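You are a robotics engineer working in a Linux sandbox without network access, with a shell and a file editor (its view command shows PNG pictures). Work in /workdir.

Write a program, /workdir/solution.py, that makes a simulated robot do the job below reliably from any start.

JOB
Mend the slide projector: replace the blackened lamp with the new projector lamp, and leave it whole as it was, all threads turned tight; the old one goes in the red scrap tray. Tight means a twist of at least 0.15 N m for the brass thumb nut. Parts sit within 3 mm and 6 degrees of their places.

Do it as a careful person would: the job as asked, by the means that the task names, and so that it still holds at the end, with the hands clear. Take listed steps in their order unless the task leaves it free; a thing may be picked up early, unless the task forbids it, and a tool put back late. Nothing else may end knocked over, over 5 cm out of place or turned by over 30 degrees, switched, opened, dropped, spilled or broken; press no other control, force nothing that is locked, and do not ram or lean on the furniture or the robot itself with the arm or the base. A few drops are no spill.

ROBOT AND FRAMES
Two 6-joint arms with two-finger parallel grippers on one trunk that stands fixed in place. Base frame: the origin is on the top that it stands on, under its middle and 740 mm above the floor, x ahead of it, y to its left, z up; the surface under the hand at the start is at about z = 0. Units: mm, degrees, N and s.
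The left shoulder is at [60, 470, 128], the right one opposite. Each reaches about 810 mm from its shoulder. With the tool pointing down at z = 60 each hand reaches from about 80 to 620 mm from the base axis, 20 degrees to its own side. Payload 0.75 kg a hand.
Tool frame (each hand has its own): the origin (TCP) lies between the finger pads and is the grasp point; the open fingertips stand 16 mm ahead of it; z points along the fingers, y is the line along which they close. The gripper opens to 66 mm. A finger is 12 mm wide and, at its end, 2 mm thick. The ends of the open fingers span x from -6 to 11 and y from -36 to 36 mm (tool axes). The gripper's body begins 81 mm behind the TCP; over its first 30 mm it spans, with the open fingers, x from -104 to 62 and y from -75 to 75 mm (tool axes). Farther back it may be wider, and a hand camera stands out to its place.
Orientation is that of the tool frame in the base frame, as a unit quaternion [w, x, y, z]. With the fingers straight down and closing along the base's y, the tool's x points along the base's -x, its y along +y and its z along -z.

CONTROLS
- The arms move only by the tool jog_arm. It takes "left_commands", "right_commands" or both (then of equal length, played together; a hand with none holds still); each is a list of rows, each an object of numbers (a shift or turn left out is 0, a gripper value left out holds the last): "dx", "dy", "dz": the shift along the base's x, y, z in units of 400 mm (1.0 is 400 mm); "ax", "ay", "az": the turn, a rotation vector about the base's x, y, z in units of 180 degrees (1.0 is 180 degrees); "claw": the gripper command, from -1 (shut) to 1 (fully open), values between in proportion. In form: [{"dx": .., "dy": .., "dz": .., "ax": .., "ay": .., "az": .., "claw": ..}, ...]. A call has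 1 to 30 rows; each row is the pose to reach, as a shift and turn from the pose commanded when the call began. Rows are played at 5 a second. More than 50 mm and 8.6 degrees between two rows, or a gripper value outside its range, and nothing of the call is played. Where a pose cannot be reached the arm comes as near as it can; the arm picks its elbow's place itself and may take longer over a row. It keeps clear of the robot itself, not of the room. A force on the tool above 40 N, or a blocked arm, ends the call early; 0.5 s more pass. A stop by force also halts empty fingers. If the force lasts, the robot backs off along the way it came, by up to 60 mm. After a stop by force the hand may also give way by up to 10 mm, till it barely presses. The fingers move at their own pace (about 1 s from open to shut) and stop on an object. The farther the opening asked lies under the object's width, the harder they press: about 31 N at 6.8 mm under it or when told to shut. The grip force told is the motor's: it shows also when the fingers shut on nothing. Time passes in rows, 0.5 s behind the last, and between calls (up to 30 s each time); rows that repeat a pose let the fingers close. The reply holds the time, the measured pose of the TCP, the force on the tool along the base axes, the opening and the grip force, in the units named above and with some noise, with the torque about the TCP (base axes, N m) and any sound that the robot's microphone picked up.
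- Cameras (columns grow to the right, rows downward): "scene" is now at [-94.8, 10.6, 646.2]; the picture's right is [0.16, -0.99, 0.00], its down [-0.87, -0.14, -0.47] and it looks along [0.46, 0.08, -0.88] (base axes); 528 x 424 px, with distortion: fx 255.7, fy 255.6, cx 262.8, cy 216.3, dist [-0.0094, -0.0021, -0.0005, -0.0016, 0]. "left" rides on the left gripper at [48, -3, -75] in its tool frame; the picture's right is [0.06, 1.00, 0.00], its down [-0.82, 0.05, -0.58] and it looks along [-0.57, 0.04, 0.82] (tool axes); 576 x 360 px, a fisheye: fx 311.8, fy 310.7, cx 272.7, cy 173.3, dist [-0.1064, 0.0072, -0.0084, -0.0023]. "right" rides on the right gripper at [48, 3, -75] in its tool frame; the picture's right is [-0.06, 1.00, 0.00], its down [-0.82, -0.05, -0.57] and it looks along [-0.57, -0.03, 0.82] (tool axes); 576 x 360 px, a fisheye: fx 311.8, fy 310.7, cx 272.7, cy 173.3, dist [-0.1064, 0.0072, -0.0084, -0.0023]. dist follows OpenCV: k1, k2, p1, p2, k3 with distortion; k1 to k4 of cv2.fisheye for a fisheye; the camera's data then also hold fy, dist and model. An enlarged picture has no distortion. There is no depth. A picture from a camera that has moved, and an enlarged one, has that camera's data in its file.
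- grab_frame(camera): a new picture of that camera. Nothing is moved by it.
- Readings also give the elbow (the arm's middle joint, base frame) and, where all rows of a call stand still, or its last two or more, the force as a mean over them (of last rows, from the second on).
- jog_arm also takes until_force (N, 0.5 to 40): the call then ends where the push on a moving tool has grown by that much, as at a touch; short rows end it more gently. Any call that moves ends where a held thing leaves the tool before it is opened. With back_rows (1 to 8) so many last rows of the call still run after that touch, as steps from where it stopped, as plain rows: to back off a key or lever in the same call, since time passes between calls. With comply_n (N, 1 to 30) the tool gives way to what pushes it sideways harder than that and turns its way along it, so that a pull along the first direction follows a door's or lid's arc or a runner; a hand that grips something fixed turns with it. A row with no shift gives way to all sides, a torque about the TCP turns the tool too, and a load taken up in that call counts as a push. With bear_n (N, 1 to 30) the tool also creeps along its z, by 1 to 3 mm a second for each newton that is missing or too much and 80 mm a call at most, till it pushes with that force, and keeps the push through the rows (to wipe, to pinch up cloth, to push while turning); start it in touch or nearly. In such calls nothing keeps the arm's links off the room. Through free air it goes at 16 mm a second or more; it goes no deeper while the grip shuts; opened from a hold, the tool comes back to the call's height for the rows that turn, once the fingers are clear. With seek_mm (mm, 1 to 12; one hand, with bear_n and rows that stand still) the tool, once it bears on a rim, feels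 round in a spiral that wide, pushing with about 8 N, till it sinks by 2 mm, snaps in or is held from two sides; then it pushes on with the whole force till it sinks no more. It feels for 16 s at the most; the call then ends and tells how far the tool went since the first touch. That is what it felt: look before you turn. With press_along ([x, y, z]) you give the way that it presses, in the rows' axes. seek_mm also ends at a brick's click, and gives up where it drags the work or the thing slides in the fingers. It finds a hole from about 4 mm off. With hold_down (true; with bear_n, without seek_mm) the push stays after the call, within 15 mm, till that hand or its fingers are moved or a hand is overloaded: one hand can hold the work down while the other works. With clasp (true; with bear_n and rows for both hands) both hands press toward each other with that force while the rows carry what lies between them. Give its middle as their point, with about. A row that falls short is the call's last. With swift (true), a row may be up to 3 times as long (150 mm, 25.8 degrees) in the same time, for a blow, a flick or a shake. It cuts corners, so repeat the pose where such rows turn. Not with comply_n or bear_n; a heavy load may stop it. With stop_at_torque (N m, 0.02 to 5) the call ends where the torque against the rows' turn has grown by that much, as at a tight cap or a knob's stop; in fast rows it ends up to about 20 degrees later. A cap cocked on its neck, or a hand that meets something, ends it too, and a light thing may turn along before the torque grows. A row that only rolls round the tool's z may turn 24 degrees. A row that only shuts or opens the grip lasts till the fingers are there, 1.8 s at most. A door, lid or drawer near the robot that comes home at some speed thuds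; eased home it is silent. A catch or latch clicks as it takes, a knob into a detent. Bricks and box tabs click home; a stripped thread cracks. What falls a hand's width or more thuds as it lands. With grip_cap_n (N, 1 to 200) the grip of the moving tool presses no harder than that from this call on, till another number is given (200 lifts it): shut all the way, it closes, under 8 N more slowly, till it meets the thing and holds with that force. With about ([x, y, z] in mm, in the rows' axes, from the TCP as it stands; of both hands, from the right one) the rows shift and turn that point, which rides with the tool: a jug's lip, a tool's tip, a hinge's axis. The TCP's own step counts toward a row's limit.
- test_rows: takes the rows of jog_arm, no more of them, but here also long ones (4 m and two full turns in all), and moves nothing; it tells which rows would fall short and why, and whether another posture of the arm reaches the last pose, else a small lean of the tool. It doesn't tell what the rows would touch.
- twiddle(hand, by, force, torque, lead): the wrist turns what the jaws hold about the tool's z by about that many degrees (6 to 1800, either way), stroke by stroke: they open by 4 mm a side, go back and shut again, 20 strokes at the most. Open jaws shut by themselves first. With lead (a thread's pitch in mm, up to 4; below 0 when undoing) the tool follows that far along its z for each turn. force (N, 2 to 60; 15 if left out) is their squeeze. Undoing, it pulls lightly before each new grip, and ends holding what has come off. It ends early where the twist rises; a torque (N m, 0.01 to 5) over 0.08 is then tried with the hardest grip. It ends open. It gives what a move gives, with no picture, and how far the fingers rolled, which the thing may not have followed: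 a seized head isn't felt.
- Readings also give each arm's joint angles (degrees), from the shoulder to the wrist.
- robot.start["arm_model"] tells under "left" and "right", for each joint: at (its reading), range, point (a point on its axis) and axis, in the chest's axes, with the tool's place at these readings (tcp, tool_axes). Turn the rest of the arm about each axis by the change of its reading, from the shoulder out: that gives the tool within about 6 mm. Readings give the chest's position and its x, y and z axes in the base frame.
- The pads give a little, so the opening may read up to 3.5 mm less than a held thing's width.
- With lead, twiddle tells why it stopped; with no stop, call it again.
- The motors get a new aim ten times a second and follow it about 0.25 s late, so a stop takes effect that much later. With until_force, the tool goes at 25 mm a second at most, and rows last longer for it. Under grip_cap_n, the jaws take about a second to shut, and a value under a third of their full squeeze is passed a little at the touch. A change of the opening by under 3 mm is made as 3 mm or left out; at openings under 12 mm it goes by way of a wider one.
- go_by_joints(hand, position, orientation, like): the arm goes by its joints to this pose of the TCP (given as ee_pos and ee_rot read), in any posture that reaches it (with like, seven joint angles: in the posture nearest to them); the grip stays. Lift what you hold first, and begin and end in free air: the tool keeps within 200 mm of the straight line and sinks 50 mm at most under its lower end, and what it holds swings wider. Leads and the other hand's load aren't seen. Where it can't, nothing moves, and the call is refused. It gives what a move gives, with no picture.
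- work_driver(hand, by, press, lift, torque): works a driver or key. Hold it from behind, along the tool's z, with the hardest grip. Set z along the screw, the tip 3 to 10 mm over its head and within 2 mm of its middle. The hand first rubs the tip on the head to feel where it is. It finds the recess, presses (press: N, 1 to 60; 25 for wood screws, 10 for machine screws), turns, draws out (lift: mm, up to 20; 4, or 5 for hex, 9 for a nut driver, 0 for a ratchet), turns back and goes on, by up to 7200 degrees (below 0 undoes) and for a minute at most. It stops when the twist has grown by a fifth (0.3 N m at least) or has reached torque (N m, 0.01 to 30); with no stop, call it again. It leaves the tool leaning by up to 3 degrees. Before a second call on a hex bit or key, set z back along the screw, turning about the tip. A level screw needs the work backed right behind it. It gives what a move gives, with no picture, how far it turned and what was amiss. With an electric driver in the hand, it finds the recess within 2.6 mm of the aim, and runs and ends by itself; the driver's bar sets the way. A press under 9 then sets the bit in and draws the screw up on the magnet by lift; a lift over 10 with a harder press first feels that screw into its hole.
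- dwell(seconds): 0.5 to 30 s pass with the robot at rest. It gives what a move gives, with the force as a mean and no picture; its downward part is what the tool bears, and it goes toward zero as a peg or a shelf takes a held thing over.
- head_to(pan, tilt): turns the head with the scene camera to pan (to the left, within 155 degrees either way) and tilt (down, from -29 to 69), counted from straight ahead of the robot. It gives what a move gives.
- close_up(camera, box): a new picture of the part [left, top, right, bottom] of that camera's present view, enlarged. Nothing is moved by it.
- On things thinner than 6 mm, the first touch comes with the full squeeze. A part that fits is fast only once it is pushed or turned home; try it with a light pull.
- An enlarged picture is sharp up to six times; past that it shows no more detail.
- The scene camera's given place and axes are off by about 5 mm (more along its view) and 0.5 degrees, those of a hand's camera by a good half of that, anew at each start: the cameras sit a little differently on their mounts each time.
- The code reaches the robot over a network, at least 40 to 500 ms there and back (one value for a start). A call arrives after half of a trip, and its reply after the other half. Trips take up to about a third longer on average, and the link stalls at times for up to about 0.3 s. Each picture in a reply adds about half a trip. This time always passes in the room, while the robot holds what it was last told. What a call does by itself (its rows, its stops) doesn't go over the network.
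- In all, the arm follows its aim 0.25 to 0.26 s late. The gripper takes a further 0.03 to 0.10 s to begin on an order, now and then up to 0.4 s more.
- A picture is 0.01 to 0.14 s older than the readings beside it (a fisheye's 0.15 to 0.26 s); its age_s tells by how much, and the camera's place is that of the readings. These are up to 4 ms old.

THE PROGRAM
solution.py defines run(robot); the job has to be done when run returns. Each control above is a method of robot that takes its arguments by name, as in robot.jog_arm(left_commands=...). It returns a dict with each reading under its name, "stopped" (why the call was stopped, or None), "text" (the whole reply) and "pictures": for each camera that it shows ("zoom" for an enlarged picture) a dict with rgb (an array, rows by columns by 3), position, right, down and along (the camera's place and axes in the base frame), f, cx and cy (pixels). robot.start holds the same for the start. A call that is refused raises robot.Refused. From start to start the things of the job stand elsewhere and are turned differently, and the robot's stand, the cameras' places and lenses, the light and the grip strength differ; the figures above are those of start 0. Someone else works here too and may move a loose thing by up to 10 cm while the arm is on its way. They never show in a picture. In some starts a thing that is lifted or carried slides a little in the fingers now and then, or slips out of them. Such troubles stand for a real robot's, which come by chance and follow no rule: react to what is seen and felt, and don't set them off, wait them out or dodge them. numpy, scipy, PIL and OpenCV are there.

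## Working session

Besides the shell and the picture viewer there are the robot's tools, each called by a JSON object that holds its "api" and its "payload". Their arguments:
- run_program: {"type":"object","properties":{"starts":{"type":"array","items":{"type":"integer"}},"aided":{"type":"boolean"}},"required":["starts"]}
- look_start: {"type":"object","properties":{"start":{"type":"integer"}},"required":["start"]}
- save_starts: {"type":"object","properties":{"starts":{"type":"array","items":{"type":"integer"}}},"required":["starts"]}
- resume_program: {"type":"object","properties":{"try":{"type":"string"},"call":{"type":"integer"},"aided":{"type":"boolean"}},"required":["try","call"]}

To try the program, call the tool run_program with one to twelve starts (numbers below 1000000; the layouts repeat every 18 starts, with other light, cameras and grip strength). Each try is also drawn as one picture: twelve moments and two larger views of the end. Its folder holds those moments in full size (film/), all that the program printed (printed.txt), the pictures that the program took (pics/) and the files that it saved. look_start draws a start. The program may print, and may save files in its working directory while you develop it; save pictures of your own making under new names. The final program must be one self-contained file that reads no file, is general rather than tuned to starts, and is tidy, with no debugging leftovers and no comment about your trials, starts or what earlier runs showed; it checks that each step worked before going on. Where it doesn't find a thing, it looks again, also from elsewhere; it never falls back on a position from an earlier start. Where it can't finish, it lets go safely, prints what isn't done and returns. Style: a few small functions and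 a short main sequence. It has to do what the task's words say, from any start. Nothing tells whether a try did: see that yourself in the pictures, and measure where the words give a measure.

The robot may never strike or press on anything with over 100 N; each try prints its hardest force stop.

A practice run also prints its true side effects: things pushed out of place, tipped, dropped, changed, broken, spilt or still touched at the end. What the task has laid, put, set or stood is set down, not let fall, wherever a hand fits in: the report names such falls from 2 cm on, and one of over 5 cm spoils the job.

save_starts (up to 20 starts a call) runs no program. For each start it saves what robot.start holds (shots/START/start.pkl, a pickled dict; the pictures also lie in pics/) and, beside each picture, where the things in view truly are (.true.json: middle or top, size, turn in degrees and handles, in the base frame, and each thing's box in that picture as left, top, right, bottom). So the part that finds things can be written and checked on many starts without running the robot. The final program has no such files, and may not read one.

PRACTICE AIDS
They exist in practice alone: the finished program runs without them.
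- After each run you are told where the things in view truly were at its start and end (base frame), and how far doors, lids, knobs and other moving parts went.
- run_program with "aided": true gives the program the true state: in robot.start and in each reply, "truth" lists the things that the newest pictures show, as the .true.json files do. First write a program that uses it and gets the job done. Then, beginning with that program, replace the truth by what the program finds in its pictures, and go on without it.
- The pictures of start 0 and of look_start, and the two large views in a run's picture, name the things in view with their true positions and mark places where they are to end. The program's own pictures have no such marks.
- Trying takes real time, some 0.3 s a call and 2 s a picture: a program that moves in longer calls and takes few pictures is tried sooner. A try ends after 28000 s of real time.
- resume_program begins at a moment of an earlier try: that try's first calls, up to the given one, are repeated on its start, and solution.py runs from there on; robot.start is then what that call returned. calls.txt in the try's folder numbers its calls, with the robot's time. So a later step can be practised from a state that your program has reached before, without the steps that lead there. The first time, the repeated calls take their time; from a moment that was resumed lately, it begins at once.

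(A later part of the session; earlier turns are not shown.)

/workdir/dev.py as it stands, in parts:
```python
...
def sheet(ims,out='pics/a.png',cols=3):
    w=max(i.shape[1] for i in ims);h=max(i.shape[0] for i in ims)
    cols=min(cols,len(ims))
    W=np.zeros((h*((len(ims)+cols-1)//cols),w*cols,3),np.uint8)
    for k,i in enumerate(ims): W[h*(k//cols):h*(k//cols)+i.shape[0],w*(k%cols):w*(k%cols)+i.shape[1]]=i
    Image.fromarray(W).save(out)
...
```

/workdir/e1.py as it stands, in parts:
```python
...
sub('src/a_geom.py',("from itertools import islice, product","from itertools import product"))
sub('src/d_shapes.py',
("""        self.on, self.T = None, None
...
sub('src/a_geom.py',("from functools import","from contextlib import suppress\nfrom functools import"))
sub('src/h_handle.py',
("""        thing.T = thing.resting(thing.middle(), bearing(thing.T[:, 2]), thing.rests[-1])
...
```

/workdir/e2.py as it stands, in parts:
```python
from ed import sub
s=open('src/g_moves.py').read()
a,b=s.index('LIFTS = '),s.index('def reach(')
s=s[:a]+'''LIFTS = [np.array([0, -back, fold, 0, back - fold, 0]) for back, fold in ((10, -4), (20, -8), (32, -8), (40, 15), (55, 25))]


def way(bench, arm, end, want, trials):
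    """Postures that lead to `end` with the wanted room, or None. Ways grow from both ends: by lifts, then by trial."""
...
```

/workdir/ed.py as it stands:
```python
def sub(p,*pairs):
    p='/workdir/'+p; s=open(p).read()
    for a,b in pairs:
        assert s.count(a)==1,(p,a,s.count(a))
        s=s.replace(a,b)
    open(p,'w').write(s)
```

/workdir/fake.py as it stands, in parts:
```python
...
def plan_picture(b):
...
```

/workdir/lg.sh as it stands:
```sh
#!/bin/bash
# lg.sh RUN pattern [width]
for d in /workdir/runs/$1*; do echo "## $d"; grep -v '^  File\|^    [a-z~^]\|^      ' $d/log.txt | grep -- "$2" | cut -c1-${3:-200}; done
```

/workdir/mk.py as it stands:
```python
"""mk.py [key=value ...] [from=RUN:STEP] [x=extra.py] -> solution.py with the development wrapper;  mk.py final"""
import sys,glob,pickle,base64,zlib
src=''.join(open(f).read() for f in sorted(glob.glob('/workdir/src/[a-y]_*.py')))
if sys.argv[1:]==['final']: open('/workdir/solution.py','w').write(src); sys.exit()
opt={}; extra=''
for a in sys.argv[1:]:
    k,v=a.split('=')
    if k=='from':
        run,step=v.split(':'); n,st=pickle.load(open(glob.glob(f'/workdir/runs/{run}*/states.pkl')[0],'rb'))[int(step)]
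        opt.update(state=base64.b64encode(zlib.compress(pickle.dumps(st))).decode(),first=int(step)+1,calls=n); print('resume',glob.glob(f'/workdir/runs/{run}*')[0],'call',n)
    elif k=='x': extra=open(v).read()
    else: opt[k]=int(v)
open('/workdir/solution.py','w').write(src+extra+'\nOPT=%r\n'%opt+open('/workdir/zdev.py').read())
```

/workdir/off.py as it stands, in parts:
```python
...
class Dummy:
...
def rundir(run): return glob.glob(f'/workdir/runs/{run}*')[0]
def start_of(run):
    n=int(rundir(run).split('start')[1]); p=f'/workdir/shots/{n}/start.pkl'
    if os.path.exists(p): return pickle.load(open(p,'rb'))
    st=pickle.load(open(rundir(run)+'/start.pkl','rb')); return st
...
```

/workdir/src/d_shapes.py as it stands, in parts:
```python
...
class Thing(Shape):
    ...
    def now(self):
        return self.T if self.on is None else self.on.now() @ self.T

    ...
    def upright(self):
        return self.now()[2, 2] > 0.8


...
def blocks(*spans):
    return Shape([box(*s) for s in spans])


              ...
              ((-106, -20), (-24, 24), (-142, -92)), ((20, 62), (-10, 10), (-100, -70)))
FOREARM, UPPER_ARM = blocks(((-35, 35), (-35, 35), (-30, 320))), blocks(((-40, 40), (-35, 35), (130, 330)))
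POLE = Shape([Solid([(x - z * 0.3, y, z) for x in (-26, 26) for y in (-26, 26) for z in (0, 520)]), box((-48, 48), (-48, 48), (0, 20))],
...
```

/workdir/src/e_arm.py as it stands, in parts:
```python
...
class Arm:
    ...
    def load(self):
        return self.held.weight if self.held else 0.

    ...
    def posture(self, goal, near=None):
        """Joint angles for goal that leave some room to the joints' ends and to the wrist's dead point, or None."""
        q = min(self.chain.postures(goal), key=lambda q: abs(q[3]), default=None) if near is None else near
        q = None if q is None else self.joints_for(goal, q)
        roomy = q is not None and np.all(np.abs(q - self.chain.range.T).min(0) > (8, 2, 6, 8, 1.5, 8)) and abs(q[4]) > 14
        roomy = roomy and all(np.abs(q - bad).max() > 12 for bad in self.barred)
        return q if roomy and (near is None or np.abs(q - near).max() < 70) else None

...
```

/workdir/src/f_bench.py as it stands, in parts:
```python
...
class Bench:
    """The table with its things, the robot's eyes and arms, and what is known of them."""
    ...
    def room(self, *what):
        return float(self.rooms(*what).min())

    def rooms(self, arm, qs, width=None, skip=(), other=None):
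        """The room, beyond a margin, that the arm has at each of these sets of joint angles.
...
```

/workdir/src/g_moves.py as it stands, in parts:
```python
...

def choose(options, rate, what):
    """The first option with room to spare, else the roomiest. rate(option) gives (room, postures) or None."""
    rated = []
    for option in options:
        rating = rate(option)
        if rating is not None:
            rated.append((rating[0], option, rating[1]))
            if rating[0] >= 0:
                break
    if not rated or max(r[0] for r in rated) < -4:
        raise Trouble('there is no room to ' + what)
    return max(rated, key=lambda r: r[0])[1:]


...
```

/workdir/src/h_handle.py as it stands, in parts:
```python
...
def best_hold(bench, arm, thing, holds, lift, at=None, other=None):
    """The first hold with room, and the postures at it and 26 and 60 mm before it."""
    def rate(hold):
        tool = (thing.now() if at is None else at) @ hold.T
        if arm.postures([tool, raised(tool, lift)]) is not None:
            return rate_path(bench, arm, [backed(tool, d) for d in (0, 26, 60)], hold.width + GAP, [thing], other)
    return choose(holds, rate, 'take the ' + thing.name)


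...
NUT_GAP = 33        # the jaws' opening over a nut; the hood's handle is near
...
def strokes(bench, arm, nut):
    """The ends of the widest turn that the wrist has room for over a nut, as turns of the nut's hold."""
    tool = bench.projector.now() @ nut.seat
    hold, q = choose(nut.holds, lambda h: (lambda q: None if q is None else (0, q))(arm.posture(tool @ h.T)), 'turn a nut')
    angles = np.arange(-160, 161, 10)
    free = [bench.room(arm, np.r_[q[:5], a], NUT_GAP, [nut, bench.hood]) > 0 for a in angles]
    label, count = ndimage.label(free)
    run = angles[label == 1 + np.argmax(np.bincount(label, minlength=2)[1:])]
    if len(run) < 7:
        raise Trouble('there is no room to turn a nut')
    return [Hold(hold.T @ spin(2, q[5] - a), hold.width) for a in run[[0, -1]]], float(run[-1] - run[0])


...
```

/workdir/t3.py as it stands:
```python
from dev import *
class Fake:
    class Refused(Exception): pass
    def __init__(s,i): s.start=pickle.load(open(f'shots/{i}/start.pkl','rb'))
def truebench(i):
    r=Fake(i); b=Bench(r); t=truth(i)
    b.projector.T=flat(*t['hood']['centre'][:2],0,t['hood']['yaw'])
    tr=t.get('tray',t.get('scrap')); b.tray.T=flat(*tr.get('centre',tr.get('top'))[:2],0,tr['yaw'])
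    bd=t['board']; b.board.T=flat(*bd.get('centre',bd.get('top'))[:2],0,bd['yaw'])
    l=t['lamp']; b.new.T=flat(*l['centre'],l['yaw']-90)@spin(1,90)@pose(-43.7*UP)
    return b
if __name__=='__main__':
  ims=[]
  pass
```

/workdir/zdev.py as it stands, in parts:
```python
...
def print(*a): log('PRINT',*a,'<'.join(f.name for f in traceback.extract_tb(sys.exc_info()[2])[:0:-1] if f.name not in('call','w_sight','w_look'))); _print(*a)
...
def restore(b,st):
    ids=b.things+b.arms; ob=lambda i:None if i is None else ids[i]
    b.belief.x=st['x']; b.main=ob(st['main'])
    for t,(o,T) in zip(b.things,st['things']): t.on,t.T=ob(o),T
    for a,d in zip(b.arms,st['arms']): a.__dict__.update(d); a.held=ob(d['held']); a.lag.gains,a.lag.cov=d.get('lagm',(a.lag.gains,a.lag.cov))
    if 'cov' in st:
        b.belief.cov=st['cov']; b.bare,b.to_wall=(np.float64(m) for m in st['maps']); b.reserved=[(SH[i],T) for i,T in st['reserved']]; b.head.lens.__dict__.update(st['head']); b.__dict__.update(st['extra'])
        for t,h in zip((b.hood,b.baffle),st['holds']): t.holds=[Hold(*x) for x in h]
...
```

```bash
cd /workdir; ./lg.sh 027 'TIGHTEN\|MISFIT\|PRINT\|REFUSED\|END\|   from\|CAL' 170; head -50 runs/027_start8/log.txt | cut -c1-170
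```

```text
## /workdir/runs/027_start2
CAL left [ 0.36  0.12 -0.26  0.71 -1.06  0.66] [-0.05  1.41  0.61 -0.18 -0.01  0.03] [ 0.66 -2.13  0.17  0.05  0.07 -0.08] [273.4  95.5] -114.72090031813084 err [-0.4  1.
CAL right [-0.85  0.16  0.03  2.1  -1.49  1.4 ] [-0.24  0.06  0.08 -0.02 -0.01 -0.01] [-0.73  0.6   1.38  0.12  0.03 -0.02] [273.98  95.58] -114.67122965109729 err [-1.  
REFUSED go_by_joints it found no way there; nothing moved swing<swing<put
   from [ 19. -43. 133.  -1.  91. -79.] to [ 75.  14.   0. 124. -35. 101. 157.]
MISFIT new lamp [0.7 0.3] [-0.07  0.    2.12  0.29 -0.03 -0.06]
MISFIT chimney [0.8 1. ] [ 1.11  0.66  0.68  0.71 -0.77  0.91]
MISFIT heat baffle [0.4 0.4] [-0.14 -0.09 -0.36 -0.06  0.38  0.2 ]
MISFIT hood [0.9 0.3] [ 0.52  0.73  0.49 -0.05 -0.34 -0.01]
TIGHTEN 0.25
MISFIT thumb nut [0.7 0.6] [ 0.    0.16  0.7   0.01 -0.56  0.04]
TIGHTEN 0.252
MISFIT thumb nut [1.  0.7] [-0.05  0.07  0.94 -0.14 -0.67  0.13]
PRINT Done. 
END t 958.1 cpu 19
## /workdir/runs/027_start3
CAL left [ 0.41  0.1   0.13 -1.49  0.85  4.05] [-0.11 -0.14 -0.15 -0.02 -0.34  0.  ] [-1.19 -0.98  2.7  -0.01  0.02 -0.23] [144.93  66.94] -79.08401207469387 err [ 4.1 -1
CAL right [-0.25  0.07 -0.4   1.52  3.37 -2.65] [0.77 0.63 0.11 0.03 0.06 0.17] [-0.24 -2.36 -0.79  0.23 -0.01  0.37] [142.09  65.36] -79.47484405205549 err [ 6.9 -0.4  0
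MISFIT new lamp [0.8 0.4] [ 0.    0.12  2.51  0.38 -0.11  0.04]
MISFIT chimney [1.  0.4] [ 0.32  0.23  0.92  0.38 -0.08 -0.68]
MISFIT heat baffle [0.7 0.4] [-0.23 -0.7  -0.07 -0.1   0.32  0.17]
MISFIT hood [1.2 0.2] [ 0.98 -0.23  0.01 -0.05  0.13  0.12]
TIGHTEN 0.275
MISFIT thumb nut [0.3 0.9] [ 0.32  0.12  0.27  0.62 -0.65  0.21]
TIGHTEN 0.261
MISFIT thumb nut [0.3 0.5] [ 0.35 -0.02  0.23 -0.02 -0.51  0.12]
PRINT Done. 
END t 1077.3 cpu 21
## /workdir/runs/027_start8
CAL right [-1.46  0.59 -1.19  3.62 -0.29 -1.49] [-0.7   0.22 -0.48  0.31  0.21 -0.06] [ 1.67 -3.12 -3.84  0.37 -0.07  0.17] [306.48 -53.46] 101.52482930184877 err [-2.5  
CAL left [ 0.61  0.74 -0.83 -3.39  1.7  -1.55] [ 0.46  0.13 -0.27 -0.08  0.04 -0.1 ] [-1.44 -2.76  1.61  0.31  0.24 -0.12] [304.78 -52.54] 101.87170423824371 err [-0.8 -0
PRINT Trouble: there is no room to turn a nut strokes<unscrew<take_off
PRINT Trouble: there is no room to turn a nut strokes<unscrew<take_off
PRINT Trouble: there is no room to turn a nut strokes<unscrew<take_off
PRINT Trouble: there is no room to turn a nut strokes<unscrew<take_off
PRINT Not done: take off the thumb nut, take off the thumb nut, take off the hood, take off the heat baffle, take off the chimney, scrap the old lamp, fit the new lamp, f
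END t 35.9 cpu 4
## /workdir/runs/027_start9
CAL left [ 0.42  0.11 -0.42 -0.87 -0.6  -0.73] [-0.04  0.48  0.42 -0.07  0.31 -0.01] [ 2.84 -0.65  8.11  0.11  0.37  0.17] [153.02 167.62] 9.43658892656487 err [-3.   0.4
CAL right [-0.39  0.63 -0.75  1.96  0.38 -0.01] [ 0.67 -0.05 -0.15  0.02  0.02  0.14] [ 3.15  0.66  0.63  0.06 -0.15  0.38] [151.2  166.99] 9.241863110456823 err [-1.2  1
PRINT Trouble: the fingers met something at the new lamp grip<pick<pick_up<fetch<put_on
REFUSED go_by_joints it found no way there; nothing moved swing<swing<hand_over
   from [-60.  17.  83.  -9.  73. 140.] to [ 51.   9.   0.  76.  43.  71. 114.]
MISFIT new lamp [1.5 1. ] [ 0.74 -0.92  2.8   0.46 -0.93 -0.09]
MISFIT chimney [1.5 0.4] [ 0.33 -0.92  0.76  0.42 -0.1  -0.23]
MISFIT heat baffle [1.1 0.6] [-0.49 -0.84 -0.49 -0.01  0.33  0.46]
MISFIT hood [1.2 0.3] [-0.72 -1.1  -0.15 -0.03  0.21 -0.16]
TIGHTEN 0.218
MISFIT thumb nut [0.5 0.4] [-0.29  0.33  0.25 -0.04  0.37  0.14]
TIGHTEN 0.223
MISFIT thumb nut [1.3 0.3] [-0.58  0.36  1.09 -0.07  0.27 -0.18]
PRINT Done. 
END t 973.7 cpu 26
===== STEP 0 prepare [] t 0 cpu 0
2.0 l swing<swing<rest B[279.7 469.7 344.7] ln[ 5.5 -0.1] j6 0 lag F[3.2, -1.7, 3.4] Mz0.07 w66.0/0.0  
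3.8 r swing<swing<rest B[ 280.2 -469.6  344.3] ln[5.2 0.1] j6 -0 lag F[2.8, 0.4, 3.6] Mz-0.08 w66.0/0.0  
  FIT0 h look<spot<survey 0.88 n517 0.1s  | projector 0.94 [-6.1  1.3  5.9  0.1 -1.   5.4] | thumb nut 0.70 [-1.4  4.2 -0.3 -0.1 -0.2  0.7] | thumb nut 1.00 [ 1.7 -2.   0
   -> projector [295.4  13.5  93.1] axis [-0.02 -0.    1.  ] yaw 101 err [-4.4 -2.5 -6.1]
  FIT1 h sight<survey<prepare 0.89 n688 0.1s cam [-3.2 -6.8  5.4 -0.7  0.2 -0.1] | thumb nut 0.98 [-0.1 -0.   0.   0.  -0.   0. ] | thumb nut 0.92 [-0.1  0.1 -0.  -0.  -0
6.3 r jaws<calibrate<calibrate B[ 280.  -469.9  344.1] ln[5.4 0.1] j6 -0 lag[-2.2 -1.2  3.2 -0.1] F[2.6, -0.2, 4.1] Mz-0.01 w30.0/0.1  
  FIT fingers [0.95, 0.83, 0.78] [ 2.05 -2.47 -2.38  0.9  -0.22  0.3  -0.4 ] [0.38 0.38 1.59 0.15 0.21 0.12 0.38]
7.8 r jaws<calibrate<calibrate B[ 279.3 -469.9  343.7] ln[ 5.3 -0. ] j6 -0 lag[-1.5 -1.2  3.6 -0.1] F[2.1, 0.8, 1.8] Mz-0.02 w66.0/0.1  
9.8 r swing<swing<peer B[ 244.7 -115.   303.9] ln[-0.1 -0.2] j6 -1 lag F[-3.6, -6.4, -3.6] Mz0.05 w66.0/0.0  
  FIT2 r sight<calibrate<calibrate 0.91 n804 0.3s cam [ 6.5  0.3  0.4 -1.8 -3.2 -0.6] | thumb nut 0.97 [-0.1 -0.  -0.  -0.  -0.   0. ] | thumb nut 0.99 [-0.  0.  0.  0.  
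12.2 r swing<swing<peer P[-50.  -21.4 239.9] ln[ 8.9 -7.9] j6 90 lag F[0.2, 0.1, 3.3] Mz-0.05 w66.0/0.0  
  FIT3 r sight<calibrate<calibrate 0.90 n820 0.1s cam [-2.3 -1.8  0.8 -0.2  0.4  0.2] | thumb nut 0.96 [-0.  -0.   0.1 -0.   0.  -0. ] | thumb nut 0.96 [ 0.   0.1  0.1  0
14.4 r swing<swing<peer B[ 246.3 -122.   209. ] ln[11.2 20.6] j6 2 lag F[3.4, 5.1, 1.3] Mz0.09 w66.0/0.1  
  FIT4 r sight<calibrate<calibrate 0.90 n858 0.1s cam [ 1.1 -0.4  0.4 -0.   0.1 -0.5] | thumb nut 0.82 [-0.2 -0.  -0.  -0.  -0.   0. ] | thumb nut 0.96 [-0.  -0.1  0.2 -0
16.7 r swing<swing<peer B[233.1 -31.1 240.8] ln[ 5.8 10.4] j6 -87 lag F[-2.6, -6.6, -2.4] Mz0.07 w66.0/0.2  
  FIT5 r sight<calibrate<calibrate 0.86 n1009 0.1s cam [ 0.8 -0.8 -0.3 -0.1 -0.3  0.2] | thumb nut 0.95 [-0.1 -0.   0.1  0.  -0.  -0. ] | thumb nut 0.95 [-0.1  0.1  0.1 -
18.9 r swing<swing<peer P[-24.   44.1 243.9] ln[0.2 0.2] j6 1 lag F[-2.4, -2.1, -2.2] Mz-0.07 w66.0/0.1  
  FIT6 r sight<calibrate<calibrate 0.89 n983 0.1s cam [-0.2 -1.  -0.3 -0.1 -0.   0.1] | thumb nut 0.98 [ 0.   0.   0.1 -0.  -0.  -0. ] | thumb nut 0.97 [-0.   0.1  0.1  0
21.1 r swing<swing<rest B[ 286.3 -477.7  344.1] ln[ 5.8 -3.2] j6 0 lag F[3.5, -0.1, 3.2] Mz0.1 w66.0/0.0  
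CAL right [-1.46  0.59 -1.19  3.62 -0.29 -1.49] [-0.7   0.22 -0.48  0.31  0.21 -0.06] [ 1.67 -3.12 -3.84  0.37 -0.07  0.17] [306.48 -53.46] 101.52482930184877 err [-2.5  
22.4 l jaws<calibrate<calibrate B[277.8 470.1 343.6] ln[ 5.  -0.1] j6 0 lag[0.  1.  3.7 0.1] F[-1.1, -1.4, -0.7] Mz0.09 w30.0/0.0  
  FIT fingers [1.0, 0.65, 0.82] [-1.52 -2.37  0.23  0.6   0.34 -0.19 -0.2 ] [0.33 0.39 1.56 0.12 0.19 0.09 0.38]
23.9 l jaws<calibrate<calibrate B[277.8 470.  343.6] ln[ 5.  -0.2] j6 -0 lag[0.  1.1 3.7 0.2] F[0.3, -0.3, -0.3] Mz0.08 w66.0/0.1  
26.0 l swing<swing<peer B[238.9  82.3 275.4] ln[  4.9 -10.4] j6 1 lag F[-3.5, 6.8, -2.8] Mz-0.01 w66.0/0.1  
  FIT7 l sight<calibrate<calibrate 0.87 n717 0.2s cam [8.2 1.5 2.8 1.1 1.4 3.8] | thumb nut 1.00 [ 0.  -0.1  0.  -0.   0.   0. ] | thumb nut 0.98 [ 0.  0. -0. -0.  0.  0.
27.9 l swing<swing<peer B[229.6   0.1 232.1] ln[  5.3 -10.9] j6 58 lag F[-2.7, 7.9, -4.4] Mz-0.03 w66.0/0.1  
  FIT8 l sight<calibrate<calibrate 0.88 n900 0.1s cam [ 0.7 -0.7 -1.  -0.1 -0.2  0.5] | thumb nut 0.97 [ 0.  -0.1  0.1  0.   0.  -0. ] | thumb nut 0.97 [-0.1 -0.   0.1 -0
29.7 l swing<swing<peer B[252.1  58.4 204.4] ln[  9.7 -20.5] j6 3 lag F[1.9, -6.0, 1.1] Mz0.08 w66.0/0.1  
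  FIT9 l sight<calibrate<calibrate 0.85 n817 0.3s cam [-1.6  1.1  0.8  0.1  0.1 -0.2] | thumb nut 0.95 [ 0.1  0.  -0.  -0.   0.  -0. ] | thumb nut 0.98 [ 0.1 -0.  -0.   0
31.7 l swing<swing<peer B[314.6  47.3 231. ] ln[  5.4 -11.2] j6 -55 lag F[-4.8, 7.5, -3.3] Mz0.06 w66.0/0.0  
  FIT10 l sight<calibrate<calibrate 0.91 n856 0.1s cam [ 1.  -0.3 -0.1 -0.1 -0.4  0.5] | thumb nut 0.96 [ 0.2  0.1 -0.  -0.   0.  -0. ] | thumb nut 0.96 [ 0.2  0.2 -0.  -
33.5 l swing<swing<peer B[260.9  42.7 224.5] ln[  5.2 -10.7] j6 2 lag F[4.2, -6.5, 2.9] Mz-0.07 w66.0/0.1  
  FIT11 l sight<calibrate<calibrate 0.93 n841 0.1s cam [ 0.5 -0.3  0.1 -0.2 -0.2  0.3] | thumb nut 1.00 [ 0.1 -0.1  0.  -0.   0.  -0. ] | thumb nut 0.98 [ 0.1  0.  -0.  -
35.9 l swing<swing<rest B[278.2 478.9 344.8] ln[3.1 2.9] j6 -0 lag F[3.0, -0.8, 2.2] Mz0.06 w66.0/0.0  
CAL left [ 0.61  0.74 -0.83 -3.39  1.7  -1.55] [ 0.46  0.13 -0.27 -0.08  0.04 -0.1 ] [-1.44 -2.76  1.61  0.31  0.24 -0.12] [304.78 -52.54] 101.87170423824371 err [-0.8 -0
  FIT12 h look<spot<survey 0.99 n379 0.0s  | scrap tray 1.00 [-3.7 -0.1  7.8 -0.8 -0.1  0.8]
   -> scrap tray [  38.2 -164.9   22.8] axis [-0.    0.01  1.  ] yaw 73
  FIT13 h look<spot<survey 0.91 n298 0.0s  | lamp board 0.99 [ 0.1 -2.3 -3.4 -0.1  0.1 -5.4]
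   -> lamp board [443.5 299.2   7. ] axis [0. 0. 1.] yaw 19 err [-1.5 -2.2  4. ]
  FIT14 h look<spot<survey 0.89 n150 0.0s  | new lamp 0.96 [ 1.2 -1.1 -0.9  0.6  0.4 -3.2]
   -> new lamp [314.8 171.9  17.1] axis [ 0.77 -0.63 -0.01] yaw 120 err [ 1.2  0.1 -1.1]
CHECKPOINT 0 calls 37 True
===== STEP 1 take_off ['thumb nut'] t 35.9 cpu 4
PRINT Trouble: there is no room to turn a nut strokes<unscrew<take_off
PRINT Trouble: there is no room to turn a nut strokes<unscrew<take_off
PRINT Trouble: there is no room to turn a nut strokes<unscrew<take_off
PRINT Trouble: there is no room to turn a nut strokes<unscrew<take_off
CHECKPOINT 1 calls 37 False
===== STEP 2 finish [] t 35.9 cpu 4
```

```bash
cd /workdir && cat > t11.py <<'E'
from off import *
import fake
ims=[]
for run in sys.argv[1:]:
    run,k=run.split(':')
    st=pickle.load(open(rundir(run)+'/states.pkl','rb'))[int(k)][1]; b=Bench(Dummy(start_of(run))); restore(b,st)
    ims.append(fake.plan_picture(b)); 
    f=sorted(glob.glob(rundir(run)+'/pics/*scene*.png'))
    if f: ims.append(np.array(Image.open(f[-1]).convert('RGB')))
    arm=b.main; nut=b.nuts[0]
    tool=b.projector.now()@nut.seat
    print([ (None if q is None else q.round(0)) for q in [arm.posture(tool@h.T) for h in nut.holds]])
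    q=[q for q in [arm.posture(tool@h.T) for h in nut.holds] if q is not None][0]
    print([round(b.room(arm,np.r_[q[:5],a],33,[nut,b.hood])) for a in range(-160,161,20)])
sheet(ims,'pics/a.png',2)
E
python3 t11.py 027_start8:0 024_start8:0
```

```text
[array([-55.,  33.,  49.,  -3., 100.,  47.]), array([-55.,  33.,  49.,  -3., 100., 137.]), array([ -55.,   33.,   49.,   -3.,  100., -133.]), array([-55.,  33.,  49.,  -3., 100., -43.])]
[-4, -4, -4, -4, -4, -4, -4, -4, -4, -4, -4, -4, -4, -4, -4, -4, -4]
[array([-55.,  33.,  49.,  -3.,  99.,  47.]), array([-55.,  33.,  49.,  -3.,  99., 137.]), array([ -55.,   33.,   49.,   -3.,   99., -133.]), array([-55.,  33.,  49.,  -3.,  99., -43.])]
[-2, -2, -2, -2, -2, -2, -2, -2, -2, -2, -2, -2, -2, -2, -2, -2, -2]
```

View /workdir/pics/a.png

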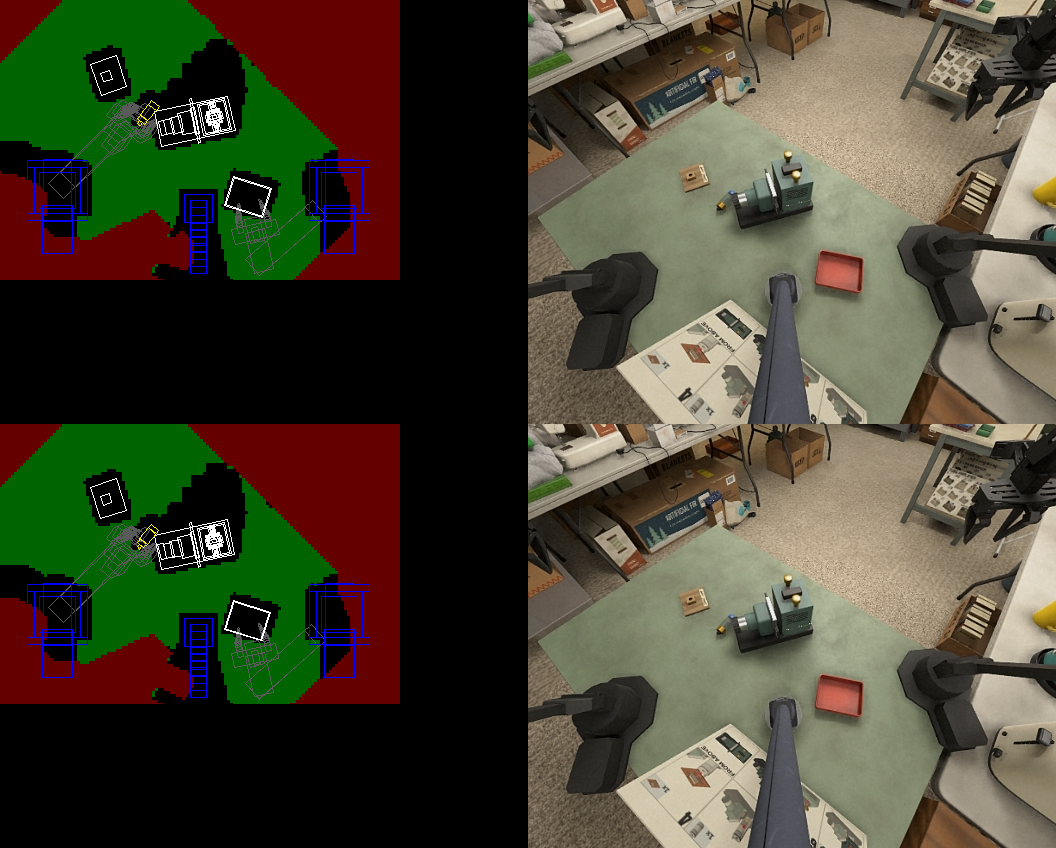

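```bash
cd /workdir && python3 - <<'E'
from ed import sub
sub('src/d_shapes.py',("blocks(((-40, 40), (-35, 35), (130, 330)))","blocks(((-40, 40), (-35, 35), (165, 330)))"))
sub('src/h_handle.py',("""    free = [bench.room(arm, np.r_[q[:5], a], NUT_GAP, [nut, bench.hood]) > 0 for a in angles]
    label, count = ndimage.label(free)
""","""    rooms = bench.rooms(arm, [np.r_[q[:5], a] for a in angles], NUT_GAP, [nut, bench.hood])
    label, _ = ndimage.label(rooms > np.clip(rooms.max() - 2, -5, 0))
"""))
E
awk '/STEP 7/,/STEP 8/' runs/027_start9/log.txt | cut -c1-190 | head -75
```

```text
===== STEP 7 put_on ['new lamp'] t 415.8 cpu 15
417.9 r swing<swing<rest B[  33.8 -310.2  193.7] ln[0.  0.6] j6 -2 lag F[0.8, -0.6, -3.7] Mz-0.04 w44.5/0.1  
420.7 r swing<swing<rest B[ 285.3 -475.8  345. ] ln[ 5.1 -1.8] j6 0 lag F[-2.9, 1.0, -4.5] Mz-0.06 w44.5/0.0  
422.2 l jaws<grip<pick B[281.5 470.9 344. ] ln[5.8 0.6] j6 -0 lag[-0.6  0.4  4.3  0.1] F[1.2, -0.7, 1.4] Mz0.04 w44.6/0.1  
423.9 l swing<swing<reach B[475.5 314.6  88. ] ln[ 0.  -0.2] j6 -8 lag F[-5.9, 2.1, -0.3] Mz0.02 w44.6/0.1  
  FIT52 l look<measure<grip 0.92 n248 0.0s  | lamp board 0.96 [-0.9 -2.6  1.7 -0.6  0.1 -0.7]
   -> lamp board [486.4 265.7   8.7] axis [ 0.01 -0.01  1.  ] yaw 55 err [-3.4  3.3  2.3]
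  FIT53 l look<measure<grip 0.94 n306 0.0s  | new lamp 0.98 [-3.  -2.2  4.4 -0.8  1.3  0.3]
   -> new lamp [492.  302.2  23.4] axis [-0.87  0.49  0.01] yaw -142 err [-3.   2.8  0.6]
425.9 l jaws<grip<pick B[476.3 314.   87.9] ln[ 0.2 -0.3] j6 -8 lag[ 4.2 -2.8  8.  -0.5] F[-5.8, 1.7, -0.8] Mz0.07 w44.6/0.0  
427.4 l swing<swing<reach B[492.2 301.1  55.8] ln[-17.8   9.8] j6 -6 lag F[-7.8, 3.4, 0.7] Mz-0.07 w44.6/0.0  
  FIT54 l look<measure<grip 0.93 n118 0.0s  | lamp board 0.98 [-0.7  0.5  0.3  0.2  0.1  0. ]
   -> lamp board [485.6 266.2   9. ] axis [ 0.02 -0.01  1.  ] yaw 55 err [-2.6  2.8  2. ]
  FIT55 l look<measure<grip 0.95 n353 0.0s  | new lamp 0.97 [ 0.  -0.  -0.2 -0.9 -0.2 -0. ]
   -> new lamp [492.1 302.1  23.2] axis [-0.87  0.49  0.  ] yaw -121 err [-3.1  2.9  0.8]
428.9 l go<settle<grip B[493.1 301.   52.4] ln[-17.7   9.3] j6 -6 lag[2.1 1.  6.4 0.1] F[1.7, -1.1, 1.4] Mz0.07 w44.6/0.0  
429.7 l go<settle<grip B[492.4 301.3  52.4] ln[-17.9   9.1] j6 -6 lag[ 4.1  0.5 15.3  0.2] F[1.6, -0.3, -1.6] Mz0.05 w44.6/0.1  
431.0 l go<settle<grip B[495.6 301.7  54. ] ln[-17.4   8.9] j6 -6 lag[ 5.   0.  17.8  0.4] F[-0.4, -1.2, -2.2] Mz-0.08 w44.6/0.0  
431.9 l go<settle<grip B[493.6 302.4  52.5] ln[-17.5   9.1] j6 -6 lag[ 2.3 -2.7 16.7 -0.1] F[9.0, -2.9, -0.7] Mz-0.05 w44.6/0.0  
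433.0 l go<feel<grip B[490.6 303.5  42.9] ln[-17.3   9.1] j6 -6 lag[ 2.5 -2.7 16.8 -0.4] F[8.9, -3.1, -0.8] Mz0.08 w44.6/0.1  
434.1 l go<feel<grip B[488.3 304.2  36.6] ln[-17.   9.] j6 -6 lag[ 1.9 -2.9 14.4 -0.1] F[8.8, -3.3, 0.8] Mz0.03 w44.6/0.0  
435.2 l go<feel<grip B[488.2 304.5  35.9] ln[-17.    8.5] j6 -6 lag[-0.   1.8 -0.1  0.4] F[7.2, -2.3, 10.3] Mz-0.03 w44.6/0.4  
PRINT Trouble: the fingers met something at the new lamp grip<pick<pick_up<fetch<put_on
437.1 l jaws<recover<<module> B[489.3 306.2  36.4] ln[-16.8   8.5] j6 -6 lag[-1.1  0.1 -0.6  0.3] F[3.8, -0.4, 1.8] Mz-0.01 w54.5/0.1  
438.8 l go<recover<<module> B[497.8 301.4  70.7] ln[-16.9   8.6] j6 -6 lag[ 3.3 -3.   8.1 -0.3] F[-7.4, 3.2, -0.6] Mz0.03 w54.5/0.0  
440.3 l jaws<grip<pick B[497.8 301.3  71. ] ln[-17.    8.6] j6 -6 lag[ 3.3 -2.9  7.8 -0.4] F[-8.4, 4.1, -0.7] Mz0.08 w45.5/0.0  
441.5 l go<reach<grip B[508.4 307.9  86.4] ln[-21.9   1.6] j6 -11 lag[ 2.8 -1.9  8.5 -0.3] F[-9.9, 1.7, -1.2] Mz0.03 w45.5/0.0  
  FIT56 l look<measure<grip 0.92 n268 0.1s  | lamp board 0.96 [-1.9 -4.  -0.2 -0.6  0.3 -0.1]
   -> lamp board [483.8 262.2   8.8] axis [0.02 0.   1.  ] yaw 55 err [-2.8  4.8  2.2]
  FIT57 l look<measure<grip 0.94 n325 0.0s  | new lamp 0.97 [-1.1 -1.2  0.4 -1.1  0.4  0.1]
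   -> new lamp [490.9 300.9  23.6] axis [-0.87  0.49 -0.  ] yaw -117 err [-2.9  3.1  0.4]
443.8 l jaws<grip<pick B[508.9 306.9  86.4] ln[-22.    1.4] j6 -12 lag[ 2.3 -1.   8.4 -0. ] F[-9.2, 2.8, -1.0] Mz0.05 w42.7/0.0  
445.1 l go<reach<grip B[524.2 287.8  56.4] ln[-21.9   1.4] j6 -10 lag[ 3.3 -3.6  8.3 -0.1] F[-10.8, 3.4, -0.3] Mz-0.08 w42.7/0.2  
  FIT58 l look<measure<grip 0.88 n206 0.0s  | lamp board 0.99 [-0.1  1.9  0.1 -0.2 -1.3  0.2]
   -> lamp board [483.7 264.1   8.9] axis [-0.    0.01  1.  ] yaw 55 err [-2.7  2.9  2.1]
  FIT59 l look<measure<grip 0.93 n371 0.0s  | new lamp 0.97 [-0.2  0.2 -0.2  0.2 -0.5 -0. ]
   -> new lamp [490.7 301.1  23.4] axis [-0.87  0.49 -0.01] yaw -110 err [-2.7  2.9  0.6]
446.6 l go<settle<grip B[527.8 287.6  54.9] ln[-21.1   1.3] j6 -10 lag[ 1.  -2.8  9.2 -0.5] F[2.8, -1.4, 1.3] Mz0.06 w42.7/0.2  
447.5 l go<settle<grip B[525.9 287.3  51.6] ln[-21.2   1.6] j6 -10 lag[ 2.  -2.6 20.5 -0.4] F[13.5, -4.1, -0.2] Mz0.03 w42.7/0.0  
448.4 l go<settle<grip B[525.5 288.4  54.2] ln[-21.2   1.8] j6 -10 lag[ 0.9 -3.  19.7 -0.5] F[11.5, -3.1, -0.7] Mz0.06 w42.7/0.2  
449.3 l go<settle<grip B[525.9 287.2  54. ] ln[-21.    1.6] j6 -10 lag[ 1.9 -3.7 19.5 -0.2] F[10.1, -2.6, -0.6] Mz0.04 w42.7/0.1  
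450.4 l go<feel<grip B[522.5 287.6  45.2] ln[-21.2   1.4] j6 -10 lag[ 2.  -3.6 19.4 -0.3] F[11.8, -3.2, -0.8] Mz-0.01 w42.7/0.0  
451.4 l go<feel<grip B[519.5 289.   37.6] ln[-21.3   1.6] j6 -11 lag[ 2.3 -3.9 18.3 -0.5] F[12.5, -3.4, -0.5] Mz0.07 w42.7/0.0  
452.3 l go<feel<grip B[516.7 289.1  31. ] ln[-21.1   1.7] j6 -11 lag[ 2.4 -4.  17.4 -0.4] F[11.2, -3.5, -0.7] Mz0.03 w42.7/0.1  
453.2 l go<settle<grip B[516.7 288.3  31.1] ln[-21.1   1.4] j6 -11 lag[ 2.1 -4.3 17.4 -0. ] F[9.3, -2.0, -1.2] Mz-0.06 w42.7/0.1  
454.7 l jaws<grasp<grip B[516.3 286.9  31.1] ln[-21.1   1.4] j6 -10 lag[ 2.5 -2.9 17.4 -0.1] F[6.6, -1.2, -0.3] Mz-0.06 w27.7/25.4  
455.6 l jaws<grasp<grip B[516.3 286.8  31.3] ln[-21.1   1.4] j6 -10 lag[ 2.5 -2.8 17.2 -0.1] F[5.8, -2.3, 0.6] Mz-0.04 w27.7/25.5  
457.1 l go<lift_out<pick B[514.  287.9  37.7] ln[-21.8   1.7] j6 -10 lag[ 4.6 -3.8 22.6 -0.1] F[1.2, -0.3, -3.2] Mz-0.06 w27.7/24.6  
458.0 l go<settle<lift_out B[515.2 287.   38.9] ln[-21.3   1.5] j6 -10 lag[ 4.7 -3.7 20.9 -0.2] F[7.0, -3.0, -1.8] Mz0.02 w27.7/25.0  
459.3 l go<lift_out<pick B[514.2 287.3  59.7] ln[-21.5   1.4] j6 -10 lag[ 4.  -3.5 22.4  0.2] F[1.1, 0.0, -3.4] Mz-0.06 w27.7/25.8  
  FIT60 l look<lift_out<pick 0.90 n370 0.0s  | new lamp 0.95 [-1.  -1.2  0.1 -0.4  0.2 -0.5]
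   -> new lamp [487.5 300.   52.3] axis [-0.87  0.48  0.  ] yaw -120 inhand [ 6.   0.2 23. ] [0.94 0.01 0.34] err [-2.5  2.   0.7]
461.5 l swing<swing<put B[423.7 323.4 362. ] ln[-2.1 -4.7] j6 -10 lag F[1.1, -0.5, -3.9] Mz0.06 w27.7/25.2  
463.4 l swing<swing<put B[244.7  56.5 281.3] ln[16.5  8.3] j6 -83 lag F[3.2, -10.9, 4.1] Mz0.07 w27.7/25.4  
464.9 l swing<swing<put B[273.2 -30.   81.3] ln[18.6  5.7] j6 -83 lag F[-0.3, -0.8, 2.1] Mz0.01 w27.7/25.1  
  FIT61 l look<put<park 0.89 n372 0.0s  | new lamp 0.92 [-0.2 -0.   0.   0.1 -0.  -0. ]
   -> new lamp [301.1 -20.6  72.9] axis [ 0.95  0.32 -0.  ] yaw -77 inhand [ 5.9  0.2 23.2] [0.94 0.   0.34] err [-1.1  0.6  1.1]
466.7 l go<put<park B[272.9 -30.1  45.9] ln[18.5  5.8] j6 -82 lag[ 0.3 -2.4  6.4 -0.3] F[0.4, -0.7, 2.0] Mz-0.04 w27.7/25.7  
467.8 l go<feel<put B[273.4 -27.8  44.8] ln[18.   6.6] j6 -82 lag[ 3.3 -3.6 10.   0. ] F[-2.6, 7.0, -0.6] Mz0.0 w27.7/25.1  
468.9 l go<feel<put B[274.2 -29.2  43.8] ln[18.4  6.3] j6 -82 lag[-0.3 -4.6  9.  -0.3] F[-0.7, 4.2, 0.5] Mz-0.02 w27.7/24.9  
470.2 l go<feel<put B[272.7 -30.   41.3] ln[18.1  5.9] j6 -82 lag[-0.5 -2.3  6.5 -0.3] F[0.2, -0.9, 1.9] Mz-0.04 w27.7/25.2  
471.1 l go<feel<put B[272.7 -29.8  39.4] ln[18.2  6.1] j6 -82 lag[ 0.6 -2.1  7.1 -0.3] F[0.5, -1.9, 2.1] Mz0.07 w27.7/25.6  
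471.9 l go<put<park B[272.6 -29.7  39.1] ln[18.2  6.1] j6 -82 lag[ 0.5 -3.4  9.8 -0.3] F[0.4, 2.7, 0.8] Mz0.04 w27.7/25.3  
473.0 l jaws<let_go<put B[272.6 -29.7  39. ] ln[18.2  6.1] j6 -82 lag[ 0.5 -3.4  9.9 -0.3] F[-0.7, 1.9, 1.0] Mz0.07 w41.8/0.2  
474.7 l go<let_go<put B[260.3 -32.4  74.4] ln[18.2  6.4] j6 -83 lag[-1.2 -5.8 25.3 -0.4] F[-0.1, -0.4, -3.3] Mz0.0 w41.8/0.1  
  FIT62 l look<check<park 0.93 n378 0.2s  | new lamp 0.98 [-7.  -5.6 -2.5  2.6  1.1 -1.2]
   -> new lamp [292.4 -26.4  15.5] axis [ 0.95  0.3  -0.  ] yaw 112 err [-1.4  0.4  0.5]
476.4 l swing<swing<rest B[251.6   2.5 187.1] ln[18.   6.9] j6 -83 lag F[0.4, -1.2, -3.5] Mz0.03 w41.8/0.0  
478.7 l swing<swing<rest B[284.7 470.5 346.6] ln[6.  0.8] j6 -0 lag F[2.6, -0.2, 3.3] Mz-0.03 w41.8/0.0  
479.6 r jaws<grip<pick B[ 286.2 -476.6  346.8] ln[ 5.2 -1.9] j6 1 lag[-0.3 -0.3  3.8 -0.2] F[0.0, 0.0, -0.1] Mz-0.03 w44.5/0.2  
480.9 r swing<swing<reach B[ 197.8 -476.4  393.7] ln[ 5.3 -1.6] j6 1 lag F[-0.5, -1.4, -3.5] Mz0.1 w44.5/0.1  
483.6 r swing<swing<reach B[270.  -64.6 180.4] ln[-3.8  9.5] j6 141 lag F[-3.2, -5.7, -1.6] Mz-0.06 w44.5/0.1  
484.7 r swing<swing<reach B[287.1 -39.3  82.4] ln[-3.3  9.5] j6 142 lag F[0.2, 0.5, 2.1] Mz-0.02 w44.5/0.1  
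  FIT63 r look<measure<grip 0.94 n329 0.0s  | new lamp 0.97 [ 4.4 -0.8  0.5  1.6 -1.  -0.6]
   -> new lamp [296.8 -27.2  15.9] axis [0.96 0.29 0.02] yaw 90 err [-5.8  1.2  0.1]
```

```bash
cd /workdir && python3 - <<'E'
from ed import sub
sub('src/g_moves.py',("def choose(options, rate, what):","def choose(options, rate, what, spare=0):"),
("            if rating[0] >= 0:","            if rating[0] >= spare:"))
sub('src/h_handle.py',("    return choose(holds, rate, 'take the ' + thing.name)","    return choose(holds, rate, 'take the ' + thing.name, 0 if thing.on or thing.upright() else 4)"))
E
python3 mk.py raw=1 tries=4
```

```text
(no output)
```

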